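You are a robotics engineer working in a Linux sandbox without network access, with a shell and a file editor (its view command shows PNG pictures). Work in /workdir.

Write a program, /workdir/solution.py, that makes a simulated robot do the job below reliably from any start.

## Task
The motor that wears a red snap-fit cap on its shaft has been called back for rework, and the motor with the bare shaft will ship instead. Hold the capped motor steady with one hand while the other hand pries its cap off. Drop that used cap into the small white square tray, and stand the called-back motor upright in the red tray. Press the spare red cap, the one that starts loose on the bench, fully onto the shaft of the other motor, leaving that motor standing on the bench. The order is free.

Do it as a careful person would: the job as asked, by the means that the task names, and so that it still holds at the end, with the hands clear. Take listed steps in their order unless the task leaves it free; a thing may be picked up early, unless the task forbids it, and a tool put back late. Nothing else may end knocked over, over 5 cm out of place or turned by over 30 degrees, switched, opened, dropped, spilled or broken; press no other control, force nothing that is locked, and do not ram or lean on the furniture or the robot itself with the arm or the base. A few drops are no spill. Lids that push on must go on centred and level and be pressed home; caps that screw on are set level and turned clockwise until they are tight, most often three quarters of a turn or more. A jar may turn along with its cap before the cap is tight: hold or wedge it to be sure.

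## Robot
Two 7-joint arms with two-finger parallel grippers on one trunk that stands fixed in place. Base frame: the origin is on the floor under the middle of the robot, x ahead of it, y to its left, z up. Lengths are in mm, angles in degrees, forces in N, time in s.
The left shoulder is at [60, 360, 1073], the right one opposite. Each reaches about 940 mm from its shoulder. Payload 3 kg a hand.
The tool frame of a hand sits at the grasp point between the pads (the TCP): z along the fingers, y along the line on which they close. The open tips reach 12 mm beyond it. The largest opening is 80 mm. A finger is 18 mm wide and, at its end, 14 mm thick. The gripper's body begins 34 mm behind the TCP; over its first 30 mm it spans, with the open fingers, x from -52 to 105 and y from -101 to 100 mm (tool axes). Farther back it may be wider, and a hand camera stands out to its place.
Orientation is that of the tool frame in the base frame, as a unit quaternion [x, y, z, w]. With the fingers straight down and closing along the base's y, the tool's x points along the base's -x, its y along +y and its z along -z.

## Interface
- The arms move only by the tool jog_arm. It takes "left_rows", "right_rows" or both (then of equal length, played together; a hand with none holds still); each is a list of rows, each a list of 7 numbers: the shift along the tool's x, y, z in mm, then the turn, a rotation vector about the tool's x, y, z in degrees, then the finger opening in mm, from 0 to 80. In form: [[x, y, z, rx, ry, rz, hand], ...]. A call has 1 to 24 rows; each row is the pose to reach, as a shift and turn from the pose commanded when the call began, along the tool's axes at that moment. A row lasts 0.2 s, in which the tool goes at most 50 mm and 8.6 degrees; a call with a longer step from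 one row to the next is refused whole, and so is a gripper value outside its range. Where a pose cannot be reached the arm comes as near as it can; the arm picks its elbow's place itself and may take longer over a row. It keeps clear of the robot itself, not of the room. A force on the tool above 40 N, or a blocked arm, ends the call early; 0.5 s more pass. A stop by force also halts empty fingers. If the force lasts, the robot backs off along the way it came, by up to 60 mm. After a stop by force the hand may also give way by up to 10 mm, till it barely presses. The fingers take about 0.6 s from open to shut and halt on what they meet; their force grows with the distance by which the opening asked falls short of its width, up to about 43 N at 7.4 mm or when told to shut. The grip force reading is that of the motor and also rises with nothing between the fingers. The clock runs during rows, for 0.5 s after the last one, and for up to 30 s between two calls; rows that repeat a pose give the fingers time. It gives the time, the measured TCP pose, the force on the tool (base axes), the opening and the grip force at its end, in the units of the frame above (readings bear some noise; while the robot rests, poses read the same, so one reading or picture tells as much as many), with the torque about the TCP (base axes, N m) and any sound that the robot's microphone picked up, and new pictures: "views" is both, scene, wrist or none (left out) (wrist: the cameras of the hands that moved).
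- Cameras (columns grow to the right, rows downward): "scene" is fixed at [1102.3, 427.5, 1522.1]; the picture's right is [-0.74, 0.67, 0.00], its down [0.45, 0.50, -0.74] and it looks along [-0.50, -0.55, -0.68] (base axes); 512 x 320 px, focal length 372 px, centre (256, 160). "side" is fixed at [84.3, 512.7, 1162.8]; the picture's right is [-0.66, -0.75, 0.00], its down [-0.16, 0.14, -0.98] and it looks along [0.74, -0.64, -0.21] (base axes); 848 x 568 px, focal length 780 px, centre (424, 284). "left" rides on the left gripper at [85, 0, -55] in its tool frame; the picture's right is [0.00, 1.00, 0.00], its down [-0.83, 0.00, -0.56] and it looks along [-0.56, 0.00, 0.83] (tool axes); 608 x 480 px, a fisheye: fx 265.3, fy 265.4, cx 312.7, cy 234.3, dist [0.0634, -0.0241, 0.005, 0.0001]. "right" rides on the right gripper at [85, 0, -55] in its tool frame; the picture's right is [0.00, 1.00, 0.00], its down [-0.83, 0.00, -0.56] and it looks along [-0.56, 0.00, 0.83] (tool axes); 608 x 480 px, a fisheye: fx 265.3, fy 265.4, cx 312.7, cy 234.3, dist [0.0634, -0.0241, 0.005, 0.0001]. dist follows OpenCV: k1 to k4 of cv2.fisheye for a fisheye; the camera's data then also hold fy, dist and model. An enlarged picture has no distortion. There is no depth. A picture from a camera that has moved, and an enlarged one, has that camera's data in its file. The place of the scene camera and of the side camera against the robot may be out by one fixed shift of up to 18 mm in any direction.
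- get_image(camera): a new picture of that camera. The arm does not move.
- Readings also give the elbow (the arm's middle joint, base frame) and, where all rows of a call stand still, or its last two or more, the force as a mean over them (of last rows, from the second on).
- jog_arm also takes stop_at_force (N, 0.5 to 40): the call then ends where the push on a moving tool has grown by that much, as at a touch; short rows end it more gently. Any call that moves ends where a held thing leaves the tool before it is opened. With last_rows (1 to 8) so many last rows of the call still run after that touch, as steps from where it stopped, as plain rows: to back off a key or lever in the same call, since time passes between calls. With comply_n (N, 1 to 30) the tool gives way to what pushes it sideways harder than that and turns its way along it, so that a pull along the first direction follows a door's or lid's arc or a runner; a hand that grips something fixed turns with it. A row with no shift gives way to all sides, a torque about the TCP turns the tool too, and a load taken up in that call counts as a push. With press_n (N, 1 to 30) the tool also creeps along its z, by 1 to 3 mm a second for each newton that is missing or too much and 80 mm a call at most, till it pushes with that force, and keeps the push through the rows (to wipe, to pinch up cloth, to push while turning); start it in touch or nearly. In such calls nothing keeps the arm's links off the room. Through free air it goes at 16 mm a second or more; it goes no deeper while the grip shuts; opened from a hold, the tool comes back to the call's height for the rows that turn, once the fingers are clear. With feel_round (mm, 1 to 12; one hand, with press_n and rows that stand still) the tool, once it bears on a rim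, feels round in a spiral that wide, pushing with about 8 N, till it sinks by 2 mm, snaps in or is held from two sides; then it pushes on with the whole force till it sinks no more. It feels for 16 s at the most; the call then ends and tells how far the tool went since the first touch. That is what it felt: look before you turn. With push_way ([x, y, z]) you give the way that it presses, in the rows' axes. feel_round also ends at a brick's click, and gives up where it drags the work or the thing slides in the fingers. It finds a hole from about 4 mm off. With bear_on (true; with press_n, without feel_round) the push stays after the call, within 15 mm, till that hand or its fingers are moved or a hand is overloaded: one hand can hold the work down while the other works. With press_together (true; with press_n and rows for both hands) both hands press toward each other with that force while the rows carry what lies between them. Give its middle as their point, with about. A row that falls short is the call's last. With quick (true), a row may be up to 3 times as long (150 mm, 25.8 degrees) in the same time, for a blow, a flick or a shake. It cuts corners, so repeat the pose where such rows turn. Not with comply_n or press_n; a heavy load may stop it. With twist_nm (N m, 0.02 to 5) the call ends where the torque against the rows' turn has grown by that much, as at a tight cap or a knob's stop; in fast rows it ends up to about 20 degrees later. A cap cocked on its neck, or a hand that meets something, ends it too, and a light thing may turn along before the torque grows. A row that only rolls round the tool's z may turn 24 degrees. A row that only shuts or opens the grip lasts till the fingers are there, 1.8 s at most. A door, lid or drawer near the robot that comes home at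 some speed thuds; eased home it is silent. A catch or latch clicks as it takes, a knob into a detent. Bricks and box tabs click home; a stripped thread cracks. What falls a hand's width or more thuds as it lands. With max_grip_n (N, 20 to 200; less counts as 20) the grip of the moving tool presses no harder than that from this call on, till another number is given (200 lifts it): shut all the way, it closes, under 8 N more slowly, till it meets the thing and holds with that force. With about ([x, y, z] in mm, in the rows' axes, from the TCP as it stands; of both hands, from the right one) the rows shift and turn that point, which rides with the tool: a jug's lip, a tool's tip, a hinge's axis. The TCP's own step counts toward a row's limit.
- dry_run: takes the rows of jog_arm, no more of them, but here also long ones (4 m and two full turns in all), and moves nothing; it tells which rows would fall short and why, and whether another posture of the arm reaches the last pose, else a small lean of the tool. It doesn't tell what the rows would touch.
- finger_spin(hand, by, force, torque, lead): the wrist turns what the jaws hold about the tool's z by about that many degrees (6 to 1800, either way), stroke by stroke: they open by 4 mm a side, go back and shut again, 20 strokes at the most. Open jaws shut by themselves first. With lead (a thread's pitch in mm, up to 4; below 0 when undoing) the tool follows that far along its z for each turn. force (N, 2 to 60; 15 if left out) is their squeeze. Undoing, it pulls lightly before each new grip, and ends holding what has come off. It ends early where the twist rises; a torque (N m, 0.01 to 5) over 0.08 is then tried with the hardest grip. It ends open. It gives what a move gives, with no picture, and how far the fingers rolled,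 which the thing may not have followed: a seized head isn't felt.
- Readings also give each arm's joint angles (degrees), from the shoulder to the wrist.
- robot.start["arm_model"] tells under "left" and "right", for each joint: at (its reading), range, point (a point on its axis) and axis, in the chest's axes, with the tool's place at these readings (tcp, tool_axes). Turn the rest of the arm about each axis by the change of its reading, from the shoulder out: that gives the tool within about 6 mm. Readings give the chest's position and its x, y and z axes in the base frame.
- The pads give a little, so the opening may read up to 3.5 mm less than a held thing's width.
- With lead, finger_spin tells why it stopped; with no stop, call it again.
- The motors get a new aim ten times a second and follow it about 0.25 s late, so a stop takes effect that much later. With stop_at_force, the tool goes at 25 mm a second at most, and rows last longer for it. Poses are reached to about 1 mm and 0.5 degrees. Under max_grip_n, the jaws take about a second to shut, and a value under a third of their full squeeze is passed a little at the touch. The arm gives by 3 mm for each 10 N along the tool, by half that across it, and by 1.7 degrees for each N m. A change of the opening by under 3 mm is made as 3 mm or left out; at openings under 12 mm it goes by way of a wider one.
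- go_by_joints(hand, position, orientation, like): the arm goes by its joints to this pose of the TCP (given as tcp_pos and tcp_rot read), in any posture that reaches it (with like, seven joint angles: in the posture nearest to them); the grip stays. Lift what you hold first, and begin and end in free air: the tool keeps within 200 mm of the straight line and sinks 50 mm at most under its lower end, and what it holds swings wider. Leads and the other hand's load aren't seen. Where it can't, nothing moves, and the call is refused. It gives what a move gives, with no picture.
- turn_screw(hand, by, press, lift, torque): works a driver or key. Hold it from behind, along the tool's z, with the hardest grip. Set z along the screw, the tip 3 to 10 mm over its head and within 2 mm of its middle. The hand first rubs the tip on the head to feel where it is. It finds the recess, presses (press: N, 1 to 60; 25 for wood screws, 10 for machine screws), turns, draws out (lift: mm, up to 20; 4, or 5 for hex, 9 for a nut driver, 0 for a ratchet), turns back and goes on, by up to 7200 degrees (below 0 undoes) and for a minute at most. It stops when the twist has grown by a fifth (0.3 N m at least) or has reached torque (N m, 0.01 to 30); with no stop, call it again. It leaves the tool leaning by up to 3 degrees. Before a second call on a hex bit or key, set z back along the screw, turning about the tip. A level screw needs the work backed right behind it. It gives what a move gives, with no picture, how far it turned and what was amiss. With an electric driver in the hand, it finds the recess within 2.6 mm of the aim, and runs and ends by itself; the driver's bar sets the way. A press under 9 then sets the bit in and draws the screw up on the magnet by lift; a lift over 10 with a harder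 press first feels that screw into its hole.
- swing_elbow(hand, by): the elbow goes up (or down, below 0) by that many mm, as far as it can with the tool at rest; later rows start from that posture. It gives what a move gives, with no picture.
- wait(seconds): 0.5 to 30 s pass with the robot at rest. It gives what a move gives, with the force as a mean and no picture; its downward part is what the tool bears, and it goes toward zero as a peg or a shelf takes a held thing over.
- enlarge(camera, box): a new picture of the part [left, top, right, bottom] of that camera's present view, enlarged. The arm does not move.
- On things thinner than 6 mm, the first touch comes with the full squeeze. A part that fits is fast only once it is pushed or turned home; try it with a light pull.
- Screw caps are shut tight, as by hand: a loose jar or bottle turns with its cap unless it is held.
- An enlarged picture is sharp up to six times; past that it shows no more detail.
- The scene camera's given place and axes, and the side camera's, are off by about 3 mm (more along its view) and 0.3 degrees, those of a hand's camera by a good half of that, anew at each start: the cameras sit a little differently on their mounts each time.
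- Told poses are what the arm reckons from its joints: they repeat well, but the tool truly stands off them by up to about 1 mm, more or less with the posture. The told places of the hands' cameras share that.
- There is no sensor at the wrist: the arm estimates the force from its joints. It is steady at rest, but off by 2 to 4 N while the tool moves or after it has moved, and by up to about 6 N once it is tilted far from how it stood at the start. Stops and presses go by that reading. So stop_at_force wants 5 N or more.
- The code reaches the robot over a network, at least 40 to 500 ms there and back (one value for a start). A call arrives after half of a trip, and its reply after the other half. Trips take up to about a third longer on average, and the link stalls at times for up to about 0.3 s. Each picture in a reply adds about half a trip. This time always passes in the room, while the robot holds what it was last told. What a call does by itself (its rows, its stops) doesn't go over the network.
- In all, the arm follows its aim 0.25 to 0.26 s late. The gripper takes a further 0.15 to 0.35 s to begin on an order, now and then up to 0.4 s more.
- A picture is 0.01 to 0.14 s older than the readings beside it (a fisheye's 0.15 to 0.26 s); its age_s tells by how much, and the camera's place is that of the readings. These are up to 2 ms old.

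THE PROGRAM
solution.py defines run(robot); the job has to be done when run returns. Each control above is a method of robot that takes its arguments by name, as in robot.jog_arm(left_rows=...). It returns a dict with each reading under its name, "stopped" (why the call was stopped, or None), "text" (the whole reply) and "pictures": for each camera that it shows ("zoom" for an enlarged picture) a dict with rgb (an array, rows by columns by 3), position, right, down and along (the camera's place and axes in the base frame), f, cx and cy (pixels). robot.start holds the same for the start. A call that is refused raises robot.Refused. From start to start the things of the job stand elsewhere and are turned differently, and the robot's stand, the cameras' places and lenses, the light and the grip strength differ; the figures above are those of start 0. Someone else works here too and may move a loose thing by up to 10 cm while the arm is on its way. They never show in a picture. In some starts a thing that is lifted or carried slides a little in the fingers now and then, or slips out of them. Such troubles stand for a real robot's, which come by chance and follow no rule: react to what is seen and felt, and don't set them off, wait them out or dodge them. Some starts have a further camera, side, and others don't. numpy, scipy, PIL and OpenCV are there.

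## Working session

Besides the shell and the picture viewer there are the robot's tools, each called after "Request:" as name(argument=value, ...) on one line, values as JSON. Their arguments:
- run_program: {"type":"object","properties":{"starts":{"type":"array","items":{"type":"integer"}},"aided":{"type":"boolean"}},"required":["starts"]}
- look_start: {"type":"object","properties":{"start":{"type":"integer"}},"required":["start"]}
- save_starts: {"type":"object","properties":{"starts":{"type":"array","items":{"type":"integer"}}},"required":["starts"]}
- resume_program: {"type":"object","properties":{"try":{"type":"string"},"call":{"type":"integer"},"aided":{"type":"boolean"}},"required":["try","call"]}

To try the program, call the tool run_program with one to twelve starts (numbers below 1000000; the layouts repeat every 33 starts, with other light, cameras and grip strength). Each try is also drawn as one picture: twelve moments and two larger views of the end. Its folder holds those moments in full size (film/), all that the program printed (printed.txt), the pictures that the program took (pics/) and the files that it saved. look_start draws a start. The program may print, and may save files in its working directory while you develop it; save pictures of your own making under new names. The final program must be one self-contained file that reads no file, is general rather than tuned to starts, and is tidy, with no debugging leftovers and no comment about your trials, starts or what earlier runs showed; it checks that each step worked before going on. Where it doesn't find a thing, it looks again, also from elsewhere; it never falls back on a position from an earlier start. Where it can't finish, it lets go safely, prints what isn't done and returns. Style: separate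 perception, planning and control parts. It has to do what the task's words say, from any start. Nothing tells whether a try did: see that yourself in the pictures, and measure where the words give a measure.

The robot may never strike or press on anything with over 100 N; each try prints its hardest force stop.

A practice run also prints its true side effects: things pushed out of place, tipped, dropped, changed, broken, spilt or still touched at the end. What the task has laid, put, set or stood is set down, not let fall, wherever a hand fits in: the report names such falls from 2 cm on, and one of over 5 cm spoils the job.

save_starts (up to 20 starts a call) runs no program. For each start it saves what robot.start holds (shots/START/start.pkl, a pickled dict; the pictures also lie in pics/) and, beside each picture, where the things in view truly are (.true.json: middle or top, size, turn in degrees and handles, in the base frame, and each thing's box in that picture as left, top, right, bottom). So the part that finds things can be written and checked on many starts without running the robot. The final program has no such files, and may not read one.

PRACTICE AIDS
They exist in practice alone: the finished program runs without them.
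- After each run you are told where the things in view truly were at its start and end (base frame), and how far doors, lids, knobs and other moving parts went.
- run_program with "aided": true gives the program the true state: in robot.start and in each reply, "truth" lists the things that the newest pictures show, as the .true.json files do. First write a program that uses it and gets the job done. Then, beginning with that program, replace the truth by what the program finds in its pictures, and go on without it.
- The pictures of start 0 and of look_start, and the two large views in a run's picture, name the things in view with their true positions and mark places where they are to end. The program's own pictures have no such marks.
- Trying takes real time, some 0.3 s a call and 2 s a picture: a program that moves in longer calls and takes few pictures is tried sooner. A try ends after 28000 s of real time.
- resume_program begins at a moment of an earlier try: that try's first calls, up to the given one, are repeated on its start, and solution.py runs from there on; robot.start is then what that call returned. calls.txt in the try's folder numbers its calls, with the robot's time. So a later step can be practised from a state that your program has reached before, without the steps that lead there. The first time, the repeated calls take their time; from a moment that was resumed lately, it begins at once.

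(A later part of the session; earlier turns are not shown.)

View /workdir/pics/m.png

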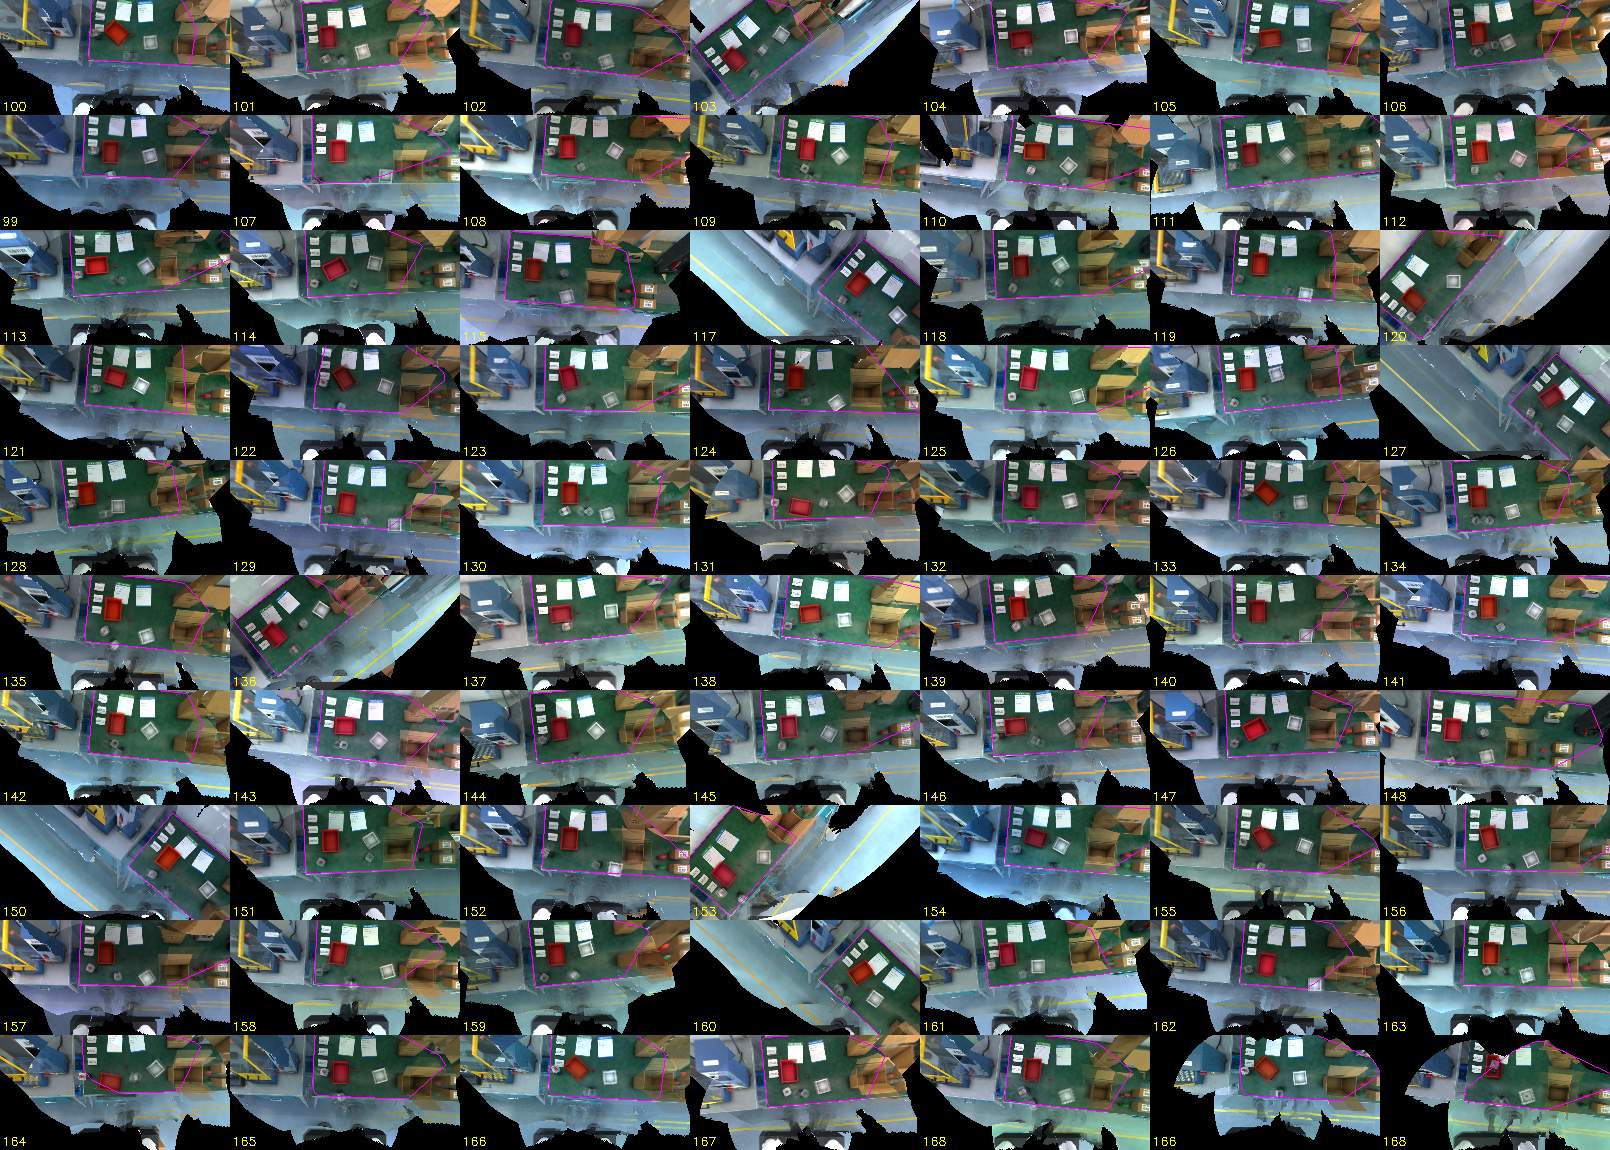

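```bash
cd /workdir && wc -l src/*.py && cat src/a_head.py src/b1_shapes.py
```

```text
  128 src/a_head.py
  213 src/b1_shapes.py
  272 src/b2_view.py
  206 src/b3_scene.py
  114 src/b4_stock.py
  176 src/c_robot.py
  153 src/d1_motion.py
  322 src/d2_plans.py
  124 src/e_control.py
  406 src/f_job.py
 2114 total
"""Swap the shaft caps of two motors with two hands.

One hand holds the capped motor while the other pulls its cap off. The used cap
goes into the white tray, the motor into the red tray, and the spare cap is
pressed onto the other motor.

Parts: geometry, shapes, perception, robot model, planning, control, steps, the job.
Lengths are in mm, angles in degrees, forces in N.
"""
import itertools
from collections import defaultdict
from dataclasses import dataclass, replace
from functools import cached_property, partial
from typing import Callable

import cv2
import numpy as np
from scipy import ndimage
from scipy.spatial.distance import cdist
from scipy.spatial.transform import Rotation

HANDS = ("left", "right")
OTHER = {"left": "right", "right": "left"}
UP = np.array([0.0, 0.0, 1.0])


class Setback(Exception):
    """A step did not work; the job takes stock and tries again."""


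# =============================================================================
# Geometry
# =============================================================================

def unit(v):
    return v / (np.linalg.norm(v, axis=-1, keepdims=True) + 1e-12)


def turn(axis, degrees):
    """Rotation matrices about one unit axis, for one angle or many."""
    x, y, z = axis
    cross = np.array([[0, -z, y], [z, 0, -x], [-y, x, 0]])
    angle = np.radians(np.asarray(degrees, float))[..., None, None]
    return np.eye(3) + np.sin(angle) * cross + (1 - np.cos(angle)) * (cross @ cross)


def from_rotvec(degrees):
    return Rotation.from_rotvec(degrees, degrees=True).as_matrix()


def to_rotvec(matrix):
    return Rotation.from_matrix(matrix).as_rotvec(degrees=True)


def heading(degrees):
    return np.array([np.cos(np.radians(degrees)), np.sin(np.radians(degrees)), 0.0])


def azimuth(v):
    return np.degrees(np.arctan2(v[..., 1], v[..., 0]))


def wrap(degrees, period=360.0):
    return (degrees + period / 2) % period - period / 2


def lattice(*axes):
    """All combinations of the values on the axes, one point a row."""
    return np.stack(np.meshgrid(*axes, indexing="ij"), -1).reshape(-1, len(axes)).astype(float)


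@dataclass(frozen=True, eq=False)
class Pose:
    p: np.ndarray
    R: np.ndarray

    def __matmul__(self, other):
        return Pose(self.p + self.R @ other.p, self.R @ other.R)

    def inverse(self):
        return Pose(-self.p @ self.R, self.R.T)

    def to_world(self, points):
        return np.asarray(points, float) @ self.R.T + self.p

    def to_local(self, points):
        return (points - self.p) @ self.R

    def shifted(self, shift):
        return Pose(self.p + shift, self.R)

    def gap(self, other):
        """Distance and angle to another pose."""
        return np.linalg.norm(other.p - self.p), np.linalg.norm(to_rotvec(self.R.T @ other.R))

    def steps_to(self, other, mm, degrees):
        """Even steps to another pose, which is the last of them."""
        distance, angle = self.gap(other)
        count = int(max(distance / mm, angle / degrees)) + 1
        swing = to_rotvec(self.R.T @ other.R)
        return [Pose(self.p + s * (other.p - self.p), self.R @ from_rotvec(s * swing))
                for s in np.arange(1, count + 1) / count]


def steps_along(poses, mm, degrees):
    return [step for a, b in zip(poses, poses[1:]) for step in a.steps_to(b, mm, degrees)]


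def tool_axes(toward, lean, camera_ahead):
    """Fingers that close level and lean from straight down toward an azimuth."""
    down = np.diag([1.0, -1.0, -1.0] if camera_ahead else [-1.0, 1.0, -1.0])
    return turn(UP, toward) @ turn((0, 1, 0), -lean) @ down


def box_distance(points, low, high, rounding=0.0):
    """Signed distance to a box whose edges are rounded."""
    low, high = np.asarray(low, float), np.asarray(high, float)
    d = np.abs(points - (low + high) / 2) - (high - low) / 2 + rounding
    return np.linalg.norm(np.maximum(d, 0), axis=-1) + np.minimum(d.max(-1), 0) - rounding


def prism_distance(points, half_x, half_y, corner, bottom, top):
    """Signed distance to an upright prism over a rectangle with round corners."""
    side = box_distance(points[..., :2], (-half_x, -half_y), (half_x, half_y), corner)
    ends = np.maximum(bottom - points[..., 2], points[..., 2] - top)
    return np.hypot(np.maximum(side, 0), np.maximum(ends, 0)) + np.minimum(np.maximum(side, ends), 0)


# =============================================================================
# Shapes of the things; each has its origin in the middle of its foot
# =============================================================================

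MOTOR_HALF, MOTOR_TOP, SHAFT_TOP = 30.0, 84.0, 111.6
CAP_RADIUS, CAP_LENGTH = 8.7, 24.2
CAP_SEAT = 91.4          # height of a seated cap's mouth over the motor's foot
TRAY_FLOOR, TRAY_RIM = 4.0, 12.0


def circle(radius, centre=(0.0, 0.0), count=24):
    angle = np.arange(count) * 2 * np.pi / count
    return radius * np.stack([np.cos(angle), np.sin(angle)], 1) + centre


def round_square(half):
    ring = circle(1.0)
    return half * np.sign(ring) * np.abs(ring) ** 0.4


def rectangle(half_x, half_y, centre=(0.0, 0.0)):
    return np.array([[1, 1], [-1, 1], [-1, -1], [1, -1]]) * [half_x, half_y] + np.array(centre)


class Solid:
    """A convex part between a lower and an upper outline, with a colour class."""

    def __init__(self, lower, upper, bottom, top, colour):
        self.colour = colour
        self.lower = np.column_stack([lower, np.full(len(lower), bottom)])
        self.upper = np.column_stack([upper, np.full(len(upper), top)])
        sides = unit(np.cross(np.roll(self.lower, -1, 0) - self.lower, self.upper - self.lower))
        self.normals = np.vstack([sides, -UP, UP])
        self.offsets = np.r_[np.sum(sides * self.lower, 1), -bottom, top]

    def edges(self, eye):
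        """Start and end points of the rims and outlines that face the eye."""
        facing = self.normals @ eye > self.offsets
        side = facing[:-2]
        low, high, outline = side | facing[-2], side | facing[-1], side != np.roll(side, 1)
        starts = np.vstack([self.lower[low], self.upper[high], self.lower[outline]])
        ends = np.vstack([np.roll(self.lower, -1, 0)[low], np.roll(self.upper, -1, 0)[high], self.upper[outline]])
        return starts, ends

    def entry(self, eye, rays):
        """How many ray lengths from the eye each ray enters; infinity where it misses."""
        slope = rays @ self.normals.T
        at = (self.offsets - self.normals @ eye) / np.where(slope == 0, 1e-12, slope)
        enter = np.where(slope < 0, at, 0).max(1)
        leave = np.where(slope >= 0, at, np.inf).min(1)
        return np.where(enter < leave, enter, np.inf)


@dataclass(frozen=True, eq=False)
class Rest:
    """A way to lie on the bench, and the outlines that it shows from above at one level."""
    pose: Pose
    symmetry: float
    level: float
    colour: str
    outlines: tuple


@dataclass(frozen=True, eq=False)
class Shape:
    solids: tuple
    prisms: tuple      # its bulk, as arguments of prism_distance
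    rests: tuple
    height: float
    hollow: tuple = None

    @property
    def width(self):
        return 2 * self.prisms[0][1]

    def distance(self, points):
        bulk = np.min([prism_distance(points, *prism) for prism in self.prisms], 0)
        if self.hollow is None:
            return bulk
        return np.maximum(bulk, -prism_distance(points, *self.hollow, 0, TRAY_FLOOR, 1e4))

    def entry(self, eye, rays):
        return np.array([solid.entry(eye, rays) for solid in self.solids])

    def edge_points(self, eye, pitch):
        """Points on the edges that the eye sees, with the edges' directions."""
        starts, ends = (np.vstack(part) for part in zip(*(solid.edges(eye) for solid in self.solids)))
        runs = ends - starts
        stops = np.r_[0, np.cumsum(np.linalg.norm(np.cross(runs, unit(starts - eye)), axis=1))]
        marks = np.arange(pitch / 2, stops[-1], pitch)
        index = np.searchsorted(stops, marks) - 1
        points = starts[index] + runs[index] * ((marks - stops[index]) / np.diff(stops)[index])[:, None]
        rays = points - eye
        open_ = self.entry(eye, rays).min(0) > 1 - 1.0 / np.linalg.norm(rays, axis=1)
        return points[open_], unit(runs[index][open_])

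    @cached_property
    def balls(self):
        """Small balls over the surface, for the clearance of a carried thing."""
        rings = []
        for half_x, half_y, corner, bottom, top in self.prisms:
            ring = circle(half_x - 2, count=8) if corner == half_x else round_square(1.0) * [half_x, half_y]
            for z in np.linspace(bottom + 2, top - 2, int((top - bottom) / 22) + 2):
                rings.append(np.column_stack([ring, np.tile([z, 2.0], (len(ring), 1))]))
        return np.vstack(rings)


UPRIGHT = Pose(np.zeros(3), np.eye(3))


def on_side(length, radius):
    return Pose(np.array([-length / 2, 0.0, radius]), turn((0, 1, 0), 90))


def upside_down(height):
    return Pose(height * UP, turn((0, 1, 0), 180))


def column(outline, bottom, top, colour):
    return Solid(outline, outline, bottom, top, colour)


def cap_solid(mouth):
    return Solid(circle(CAP_RADIUS), circle(7.9), mouth, mouth + CAP_LENGTH, "red")


def motor_shape(capped):
    body = round_square(MOTOR_HALF)
    solids = [column(round_square(MOTOR_HALF - 0.3), 0, 74, "dark"),
              column(body, 74, MOTOR_TOP - 1, "any"),
              Solid(body, round_square(MOTOR_HALF - 1), MOTOR_TOP - 1, MOTOR_TOP, "pale"),
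              Solid(circle(15.9), circle(15.2), MOTOR_TOP, MOTOR_TOP + 2.6, "pale"),
              cap_solid(CAP_SEAT) if capped else column(circle(3.9), MOTOR_TOP + 3, SHAFT_TOP - 0.6, "any")]
    solids += [column(circle(3.4, at, 8), MOTOR_TOP, MOTOR_TOP + 0.5, "any") for at in rectangle(21.5, 21.5)]
    tip = (CAP_RADIUS,) * 3 + (MOTOR_TOP, CAP_SEAT + CAP_LENGTH) if capped else (4, 4, 4, MOTOR_TOP, SHAFT_TOP)
    rests = (Rest(UPRIGHT, 90, MOTOR_TOP, "pale", (round_square(MOTOR_HALF),)),
             Rest(on_side(MOTOR_TOP, MOTOR_HALF), 360, 48, "dark", (rectangle(37, 29, (-5, 0)),)))
    return Shape(tuple(solids), ((MOTOR_HALF, MOTOR_HALF, 12, 0, MOTOR_TOP), tip), rests, MOTOR_TOP)


def tray_shape(half_x, half_y, height, colour):
    hollow = (half_x - TRAY_RIM, half_y - TRAY_RIM)
    body = rectangle(half_x - 8, half_y - 8)
    solids = (column(body, 0, height - 9, colour),
              column(rectangle(half_x, half_y), height - 9, height, colour),
              column(rectangle(*hollow), height, height + 0.01, colour))
    symmetry = 90 if half_x == half_y else 180
    rests = (Rest(UPRIGHT, symmetry, height, colour, (rectangle(half_x, half_y), rectangle(*hollow))),
             Rest(upside_down(height), symmetry, height, colour, (body,)))
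    return Shape(solids, ((half_x, half_y, 0, 0, height),), rests, height, hollow)


BARE_MOTOR, CAPPED_MOTOR = motor_shape(False), motor_shape(True)
RED_TRAY, WHITE_TRAY = tray_shape(100, 75, 45, "red"), tray_shape(60, 60, 40, "pale")
CAP = Shape((cap_solid(0), column(circle(4.3), -0.01, 0, "red")), ((CAP_RADIUS,) * 3 + (0, CAP_LENGTH),),
            (Rest(UPRIGHT, 1, 16, "red", (circle(8.5),)),
             Rest(on_side(CAP_LENGTH, 8), 360, 8, "red", (rectangle(12.5, 8),)),
             Rest(upside_down(CAP_LENGTH), 1, 16, "red", (circle(8.5),))), CAP_LENGTH)


@dataclass(frozen=True, eq=False)
class Thing:
    shape: Shape
    pose: Pose

    @property
    def middle(self):
        return self.pose.to_world([0, 0, self.shape.height / 2])

    @property
    def axis(self):
        return self.pose.R[:, 2]

    @property
    def upright(self):
        return self.axis[2] > 0.97

    def at(self, pose):
        return Thing(self.shape, pose)

    def end_for_end(self):
        """The thing with its main part in the same place, but pointing the other way."""
        return self.at(self.pose @ upside_down(self.shape.solids[0].upper[0, 2]))

    def distance(self, points):
        return self.shape.distance(self.pose.to_local(points))

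    def twins(self):
        """The poses about its own axis in which it looks the same."""
        step = max(self.shape.rests[0].symmetry, 10)
        return [Pose(self.pose.p, self.pose.R @ swing) for swing in turn(UP, np.arange(0, 360, step))]

    def is_off(self, earlier):
        """Whether it has moved by more than the cameras' errors explain."""
        turned = min(twin.gap(earlier.pose)[1] for twin in self.twins())
        return np.linalg.norm(self.middle - earlier.middle) > 7 or turned > 10

    def to_hollow(self, points):
        """How far the points are beside the inside of this tray."""
        return box_distance(self.pose.to_local(points)[..., :2], np.negative(self.shape.hollow), self.shape.hollow)

    def contains(self, other):
        """Whether this tray has the other thing within its walls."""
        return self.upright and self.to_hollow(other.middle) < 0

    def settled(self, z):
        """The thing as it comes to rest when it is let go on a surface at height z."""
        rest = min(self.shape.rests, key=lambda rest: abs(rest.pose.R[2, 2] - self.axis[2])).pose
        level = np.abs(rest.R[2]).argmin() if abs(rest.R[2, 2]) > 0.5 else 2
        yaw = azimuth(self.pose.R[:, level]) - azimuth(rest.R[:, level])
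        return self.at(Pose(np.r_[self.middle[:2], z], turn(UP, yaw)) @ rest)
```

```bash
cd /workdir && cat src/f_job.py
```

```text
# =============================================================================
# Steps: each joins looking, planning and moving, and checks that it worked
# =============================================================================

WORDS = {"tray": "red tray", "cup": "white tray", "rework": "called-back motor", "shipping": "motor that ships",
         "used": "used cap", "spare": "spare cap"}


class Moved(Setback):
    """A thing is no longer where the plan had it, but its new place is known."""


class Worker:
    """Both arms with what they know of the bench; does and checks single steps."""

    def __init__(self, robot):
        self.robot, readings = robot, dict(robot.start)
        self.arms = {hand: Arm(robot, hand, readings) for hand in HANDS}
        self.planner = Planner({hand: arm.model for hand, arm in self.arms.items()})
        self.scene = Scene(None, {})
        self.last_seen = {}
        self.grasps = []
        self.pressed_home = False
        self.set_in_tray = False

    def other(self, arm):
        return self.arms[OTHER[arm.hand]]

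    def note(self, name, thing):
        self.scene = self.scene.with_thing(name, thing)

    def swing(self, arm, posture, scene):
        if np.abs(posture - arm.joints).max() > 1:
            arm.swing(joint_path(arm.model, scene, arm.joints, posture, arm.width, self.other(arm).balls))

    def park(self, arm, scene):
        if arm.model.pose(PARKED).gap(arm.pose)[0] > 10:
            self.swing(arm, PARKED, scene)

    def park_both(self):
        for arm in self.arms.values() if self.scene.bench else ():
            self.park(arm, self.scene)

    # ---- looking ----

    def first_views(self):
        """The hands' views from where they are, and the bench as these and the fixed cameras show it."""
        views = [arm.view(self.other(arm)) for arm in self.arms.values()]
        every = views + [View(self.robot.get_image(camera=camera)["pictures"][camera], views[0].robot_balls)
                         for camera in self.robot.start["pictures"] if camera not in HANDS]
        return views, Bench(every, rough_bench_height(every, self.arms["left"].model.shoulder[2]))

    def views_from(self, postures, bench):
        aloft, views = Scene(bench, {}, headroom=220.0), []
        for hand, posture in sorted(postures, key=lambda option: (option[0], option[1][0])):
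            arm = self.arms[hand]
            self.park(self.other(arm), aloft)
            self.swing(arm, posture, aloft)
            arm.rest()
            views.append(arm.view(self.other(arm)))
        return views

    def survey(self):
        """Look over the whole bench, from more places as long as something is missing."""
        self.last_seen.update(self.scene.things)
        self.park_both()
        views, bench = ([], self.scene.bench) if self.scene.bench else self.first_views()
        models, within_reach = self.planner.models, partial(self.planner.hands_for, leeway=100)
        postures, things, over_cup = lookouts(models, bench), self.last_seen, False
        for count in (5, 0, 3, 3):
            batch = list(itertools.islice(postures, count))
            if "cup" in things and not over_cup:
                batch, over_cup = batch + [lookout_over(models, bench, things["cup"].middle)], True
            views += self.views_from(batch, bench)
            feet = [thing.pose.p[2] for thing in things.values() if thing.upright and thing.pose.p[2] < bench.z + 30]
            bench = Bench(views, self.scene.bench.z if self.last_seen else
                          np.median(feet) if feet else bench_height(views, bench.z + 200))
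            things = take_stock(views, bench, self.last_seen, within_reach)
            if over_cup and not unaccounted(things):
                break
        self.scene = Scene(bench, things)
        trace("survey", self, views=views)

    def glance(self, arm, target):
        """A view from where the hand is; checks that the target and the things around it are in their places."""
        view, things = arm.view(self.other(arm)), self.scene.things
        for name, thing in things.items():
            if name != arm.load and (in_sight if name == target else in_plain_sight)(name, view, things):
                now = track(name, view, self.scene.things, self.scene.bench)
                if now is None and name == target:
                    trace("lost " + name, self, views=[view])
                    raise Setback(f"lost sight of the {WORDS[name]}")
                if now is not None and now.is_off(thing):
                    self.note(name, now)
                    trace(f"moved {name} {np.round(now.middle - thing.middle)}", self, views=[view])
        trace(f"glance {target}", self, views=[view])
        if self.scene.things is not things:
            raise Moved("something has been moved")
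        return view

    def note_load(self, arm):
        self.note(arm.load, self.scene.things[arm.load].at(arm.pose @ arm.grip.inverse()))

    def measure_load(self, arm, view):
        """See how the load lies in the fingers; tells whether it has slid."""
        believed = self.scene.things[arm.load]
        held = find_in_fingers(believed, view, arm.pose.R)
        if held is None:
            raise Setback(f"the {WORDS[arm.load]} is askew in the fingers")
        if arm.load == "spare":
            held = with_true_ends(held, [view])
        arm.grip = held.pose.inverse() @ arm.pose
        self.note(arm.load, held)
        trace(f"in hand {np.round(believed.pose.to_local(held.middle) - believed.pose.to_local(believed.middle), 1)} "
              f"{np.round(to_rotvec(believed.pose.R.T @ held.pose.R), 1)} e{evidence(held, [view]).edges:.2f}", self, views=[view])
        return held.is_off(believed)

    # ---- handling ----

    def grasp(self, station, name, shape):
        """Come in, measure the named thing from close by, and grip its part of this shape."""
        arm, planned = self.arms[station.hand], self.scene.things[name]
        self.grasps.append(station.pose)
        self.swing(arm, station.far_joints, self.scene)
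        arm.rest()
        views = [self.glance(arm, name)]
        arm.opening, arm.way_out = station.opening, [station.far]
        arm.move(station.near)
        wide = self.glance(arm, name)
        top = planned.pose.to_world([0, 0, 0.75 * planned.shape.height])
        views.append(arm.close_view(self.other(arm), wide, [top], 15 + 0.6 * planned.shape.height))
        freedom = ON_BENCH if planned.shape is CAP else ANY_HEIGHT
        thing = fit(planned, views, freedom, others=all_but(self.scene.things, name))
        self.note(name, thing)
        if thing.shape is CAP and with_true_ends(thing, views) is not thing:
            self.note(name, thing.end_for_end())
            raise Moved(f"the {WORDS[name]} lies the other way round")
        trace(f"grasp {name} {np.round(thing.middle - planned.middle, 1)}", self, views=views)
        correction = thing.pose @ planned.pose.inverse()
        pose, near = correction @ station.pose, correction @ station.near
        arm.way_out = [near, station.far]
        arm.move(near.shifted(0.2 * (pose.p - near.p)))
        if arm.feel_to(pose) and arm.pose.gap(pose)[0] > 3:
            raise Setback(f"the hand met something on its way to the {WORDS[name]}")
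        arm.heard = ""
        arm.set_opening(0.0)
        if abs(arm.width - held_width(shape, station.grip)) > 5:
            raise Setback(f"the grip on the {WORDS[name]} failed")
        arm.grip = station.grip @ pose.inverse() @ arm.pose
        return arm

    def release(self, arm):
        """Open the fingers and draw the hand back into free air."""
        if arm.load:
            self.note_load(arm)
        if arm.opening == 0:
            arm.set_opening(opening_for(arm.width))
        arm.load = None
        arm.withdraw()

    def travel(self, arm, path):
        """Carry the load along a path, and check that it is still there."""
        try:
            arm.move(*path)
        finally:
            self.note_load(arm)
            arm.way_out = [arm.pose.shifted(max(self.scene.bench.z + 160 - arm.pose.p[2], 20) * UP)]
        if not self.holds_load(arm):
            raise Setback(f"the {WORDS[arm.load]} slipped out")

    def holds_load(self, arm):
        return arm.load is not None and arm.width > self.scene.things[arm.load].shape.width - 6

    def delivery(self, arm, goal):
        scene, shape = self.scene.without(arm.load), self.scene.things[arm.load].shape
        placings = self.planner.placings(arm.hand, scene, shape, arm.grip, goal)
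        scene = replace(scene, other_arm=self.other(arm).balls)
        return cheapest(itertools.islice(self.planner.deliveries(scene, shape, placings, arm.joints, arm.aim), 5))

    def carry(self, arm, goal):
        """Bring the load over its goal, following that if it is moved; gives the station and a view from there."""
        for _ in range(5):
            delivery = self.delivery(arm, goal)
            if delivery is None:
                break
            station, path = delivery.station, delivery.path
            try:
                if len(path) > 18:
                    self.travel(arm, path[:-12])
                    self.glance(arm, None)
                    path = path[-12:]
                self.travel(arm, path)
                view = self.glance(arm, goal.host)
            except Moved:
                continue
            if not self.measure_load(arm, view):
                return station, view
        raise Setback(f"found no way to bring the {WORDS[arm.load]} to its place")

    def set_down(self, arm, goal):
        """Lower the load till it stands, or in the white tray till it hangs low inside, and let go."""
        station, _ = self.carry(arm, goal)
        pose = station.pose if goal is IN_CUP else station.pose @ station.grip.inverse() @ arm.grip
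        self.travel(arm, [pose.shifted((arm.aim.p[2] - pose.p[2]) * UP)])
        touched = arm.feel_to(pose if goal is IN_CUP else pose.shifted(-8 * UP), force=6.0)
        self.note_load(arm)
        trace(f"set down {touched} {np.round(arm.pose.p - pose.p, 1)} {arm.force}", self)
        if not self.holds_load(arm) or arm.pose.p[2] > pose.p[2] + 6 or not (touched or goal is IN_CUP):
            raise Setback(f"the {WORDS[arm.load]} did not come to rest where it should")
        self.set_in_tray |= goal is IN_TRAY
        arm.way_out, name = [station.near.shifted(pose.p - station.pose.p), station.far], arm.load
        self.release(arm)
        if goal.host is None:
            self.note(name, self.scene.things[name].settled(self.scene.bench.z))

    def aim_at_shaft(self, arm, station, wide):
        """Measure the held cap and the shaft in the same close views; gives the tool's pose with the cap seated."""
        motor, other = self.scene.things["shipping"], self.other(arm)
        marks = [motor.pose.to_world([0, 0, MOTOR_TOP])]
        views = [arm.close_view(other, wide, marks, 45)]
        motor = fit(motor, views, others=all_but(self.scene.things, "shipping"))
        seat = Pose(seated_cap(motor).pose.p, (station.pose @ station.grip.inverse()).R)
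        above = (seat @ arm.grip).shifted((SHAFT_TOP - CAP_SEAT + 8) * UP)
        self.travel(arm, [above.shifted(-16 * seat.R[:, 0])])
        wide = self.glance(arm, "shipping")
        close = arm.close_view(other, wide, marks + [arm.pose.p], 26)
        self.measure_load(arm, close)
        motor = fit(motor, views + [close], ANY_HEIGHT, 2.0)
        motor = fit(motor, [close], ON_BENCH, 1.5, all_but(self.scene.things, "shipping"))
        self.note("shipping", motor)
        trace("aim", self, views=views + [close])
        return Pose(seated_cap(motor).pose.p, seat.R) @ arm.grip

    def press_on(self, arm):
        """Slide the spare cap down the shaft and press it home."""
        station, wide = self.carry(arm, ON_SHAFT)
        seated = self.aim_at_shaft(arm, station, wide)
        seated = seated.shifted(arm.aim.p - arm.pose.p)
        depth = SHAFT_TOP - CAP_SEAT
        for offset in np.vstack([np.zeros(2), circle(0.7, count=6), circle(1.4, count=10)]):
            aim = seated.shifted(np.r_[offset, 0])
            above = aim.shifted((depth + 4) * UP)
            self.travel(arm, [arm.aim.shifted(max(above.p[2] - arm.aim.p[2], 0) * UP), above])
            idle = arm.force
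            arm.feel_to(aim, force=7.0, speed=1.5)
            trace(f"insert {offset} {np.round(arm.pose.p - aim.p, 1)} {arm.force}", self)
            if arm.pose.p[2] < aim.p[2] + depth - 6:
                break
        else:
            raise Setback("the cap does not find the shaft")
        arm.way_out = [station.near.shifted(aim.p - station.pose.p), station.far]
        arm.load = None
        self.scene = self.scene.without("spare")
        self.note("shipping", Thing(CAPPED_MOTOR, self.scene.things["shipping"].pose))
        self.pressed_home = arm.press(idle, 35.0) and "snap" in arm.heard
        trace(f"pressed {np.round(arm.pose.p - aim.p, 1)} {arm.force} {arm.heard}", self)
        self.release(arm)

    def press_again(self, step):
        self.park(self.arms[OTHER[step.grasp.hand]], self.scene)
        arm = self.grasp(step.grasp, "shipping", CAP)
        self.pressed_home = arm.press(arm.force, 38.0)
        self.release(arm)

    def transfer(self, step):
        self.park(self.arms[OTHER[step.grasp.hand]], self.scene)
        arm = self.grasp(step.grasp, step.name, self.scene.things[step.name].shape)
        arm.load = step.name
        if step.goal is ON_SHAFT:
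            self.press_on(arm)
        else:
            self.set_down(arm, step.goal)

    def pry(self, step):
        """Hold the motor, pull its cap off with the other hand, and put that cap into the white tray."""
        self.park(self.arms[step.pull.hand], self.scene)
        planned = self.scene.things["rework"]
        holder = self.grasp(step.hold, "rework", CAPPED_MOTOR)
        self.note("rework", planned)
        puller = self.grasp(step.pull, "rework", CAP)
        puller.way_out[0] = puller.way_out[0].shifted(LIFT * UP)
        puller.move(puller.aim.shifted(LIFT * UP), speed=2.0)
        trace(f"pulled {puller.width} {puller.heard} {puller.force} {holder.force}", self)
        if puller.width < CAP.width - 6:
            raise Setback("the fingers slid off the used cap")
        puller.load = "used"
        self.note("used", seated_cap(planned))
        self.note("rework", Thing(BARE_MOTOR, self.scene.things["rework"].pose))
        if self.delivery(puller, IN_CUP) is None:
            self.travel(puller, puller.way_out)
            self.release(holder)
            self.park(holder, self.scene.without("used"))
        self.set_down(puller, IN_CUP)
        self.park(puller, self.scene)
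        self.release(holder)

    def do(self, step):
        self.grasps = []
        try:
            {Transfer: self.transfer, Pry: self.pry, Press: self.press_again}[type(step)](step)
        except Moved:
            self.let_go()
        except Exception:
            self.planner.failed += self.grasps
            raise

    def let_go(self):
        """After a setback: set down what is still held, and free both hands."""
        for arm in sorted(self.arms.values(), key=lambda arm: arm.load is None and arm.opening == 0):
            if self.holds_load(arm):
                try:
                    self.set_down(arm, on_bench(*self.planner.stopovers(self.scene, arm.load, may_lie=True)))
                except Setback as setback:
                    print("Setback:", setback)
                    arm.feel_to(arm.aim.shifted((self.scene.bench.z - arm.aim.p[2]) * UP))
            self.release(arm)


# =============================================================================
# The job
# =============================================================================

@dataclass(frozen=True)
class Chore:
    lack: str          # what is not done, in words
    name: str          # the thing to be handled
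    hosts: tuple       # the things that have to stand upright for it
    plan: Callable     # from a scene to the step that does it


def open_chores(worker):
    things, planner = worker.scene.things, worker.planner

    def lies_in(name, tray):
        return name in things and tray in things and things[tray].contains(things[name])

    def transfer(lack, name, goal):
        return Chore(lack, name, (goal.host,), partial(planner.transfer, name=name, goal=goal))

    def pry(scene):
        return planner.pry(scene, planner.hands_for(scene.things["cup"].middle, 20))

    if "shipping" in things and not things["shipping"].upright:
        yield Chore("the motor that ships does not stand", "shipping", (),
                    partial(planner.set_aside, name="shipping", may_lie=False))
    if not is_worn("spare", things):
        yield transfer("the spare cap is not on its shaft", "spare", ON_SHAFT)
    elif not worker.pressed_home:
        yield Chore("the spare cap has not been pressed home", "shipping", ("shipping",), planner.press)
    if is_worn("used", things):
        yield Chore("the used cap is still on its motor, which is not in the red tray", "rework", ("cup",), pry)
        return
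    if not lies_in("used", "cup"):
        yield transfer("the used cap is not in the white tray", "used", IN_CUP)
    if not (lies_in("rework", "tray") and things["rework"].upright and worker.set_in_tray):
        yield transfer("the called-back motor has not been stood in the red tray", "rework", IN_TRAY)


def hindrances(chore, things):
    lost = [f"the {WORDS[name]} is not to be seen" for name in dict.fromkeys((chore.name, *chore.hosts))
            if name not in things]
    return lost + [f"the {WORDS[name]} is not upright" for name in chore.hosts
                   if name in things and not things[name].upright]


def work(worker):
    """Do steps as long as there are any; tells whether there was one."""
    for count in range(12):
        ready = [chore for chore in open_chores(worker) if not hindrances(chore, worker.scene.things)]
        step = worker.planner.next_step(worker.scene, [(chore.name, chore.plan) for chore in ready])
        trace("step", worker, step=step)
        if step is None:
            return count > 0
        worker.do(step)
    return True


def report(worker):
    chores = list(open_chores(worker))
    for chore in chores:
        print("Not done:", "; ".join([chore.lack, *hindrances(chore, worker.scene.things)]) + ".")
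    if not chores:
        print("The job is done.")


def run(robot):
    """Take stock and work in turns, till a survey shows nothing more that can be done."""
    worker = Worker(robot)
    troubles = (Setback, robot.Refused, ValueError, LookupError)
    for _ in range(12):
        try:
            worker.let_go()
            worker.survey()
            if unaccounted(worker.scene.things):
                worker.survey()
            if not work(worker):
                break
        except troubles as setback:
            print("Setback:", setback)
            trace(f"SETBACK {type(setback).__name__} {setback}", worker)
    try:
        worker.let_go()
        worker.park_both()
    except troubles as setback:
        print("Setback:", setback)
    report(worker)
```

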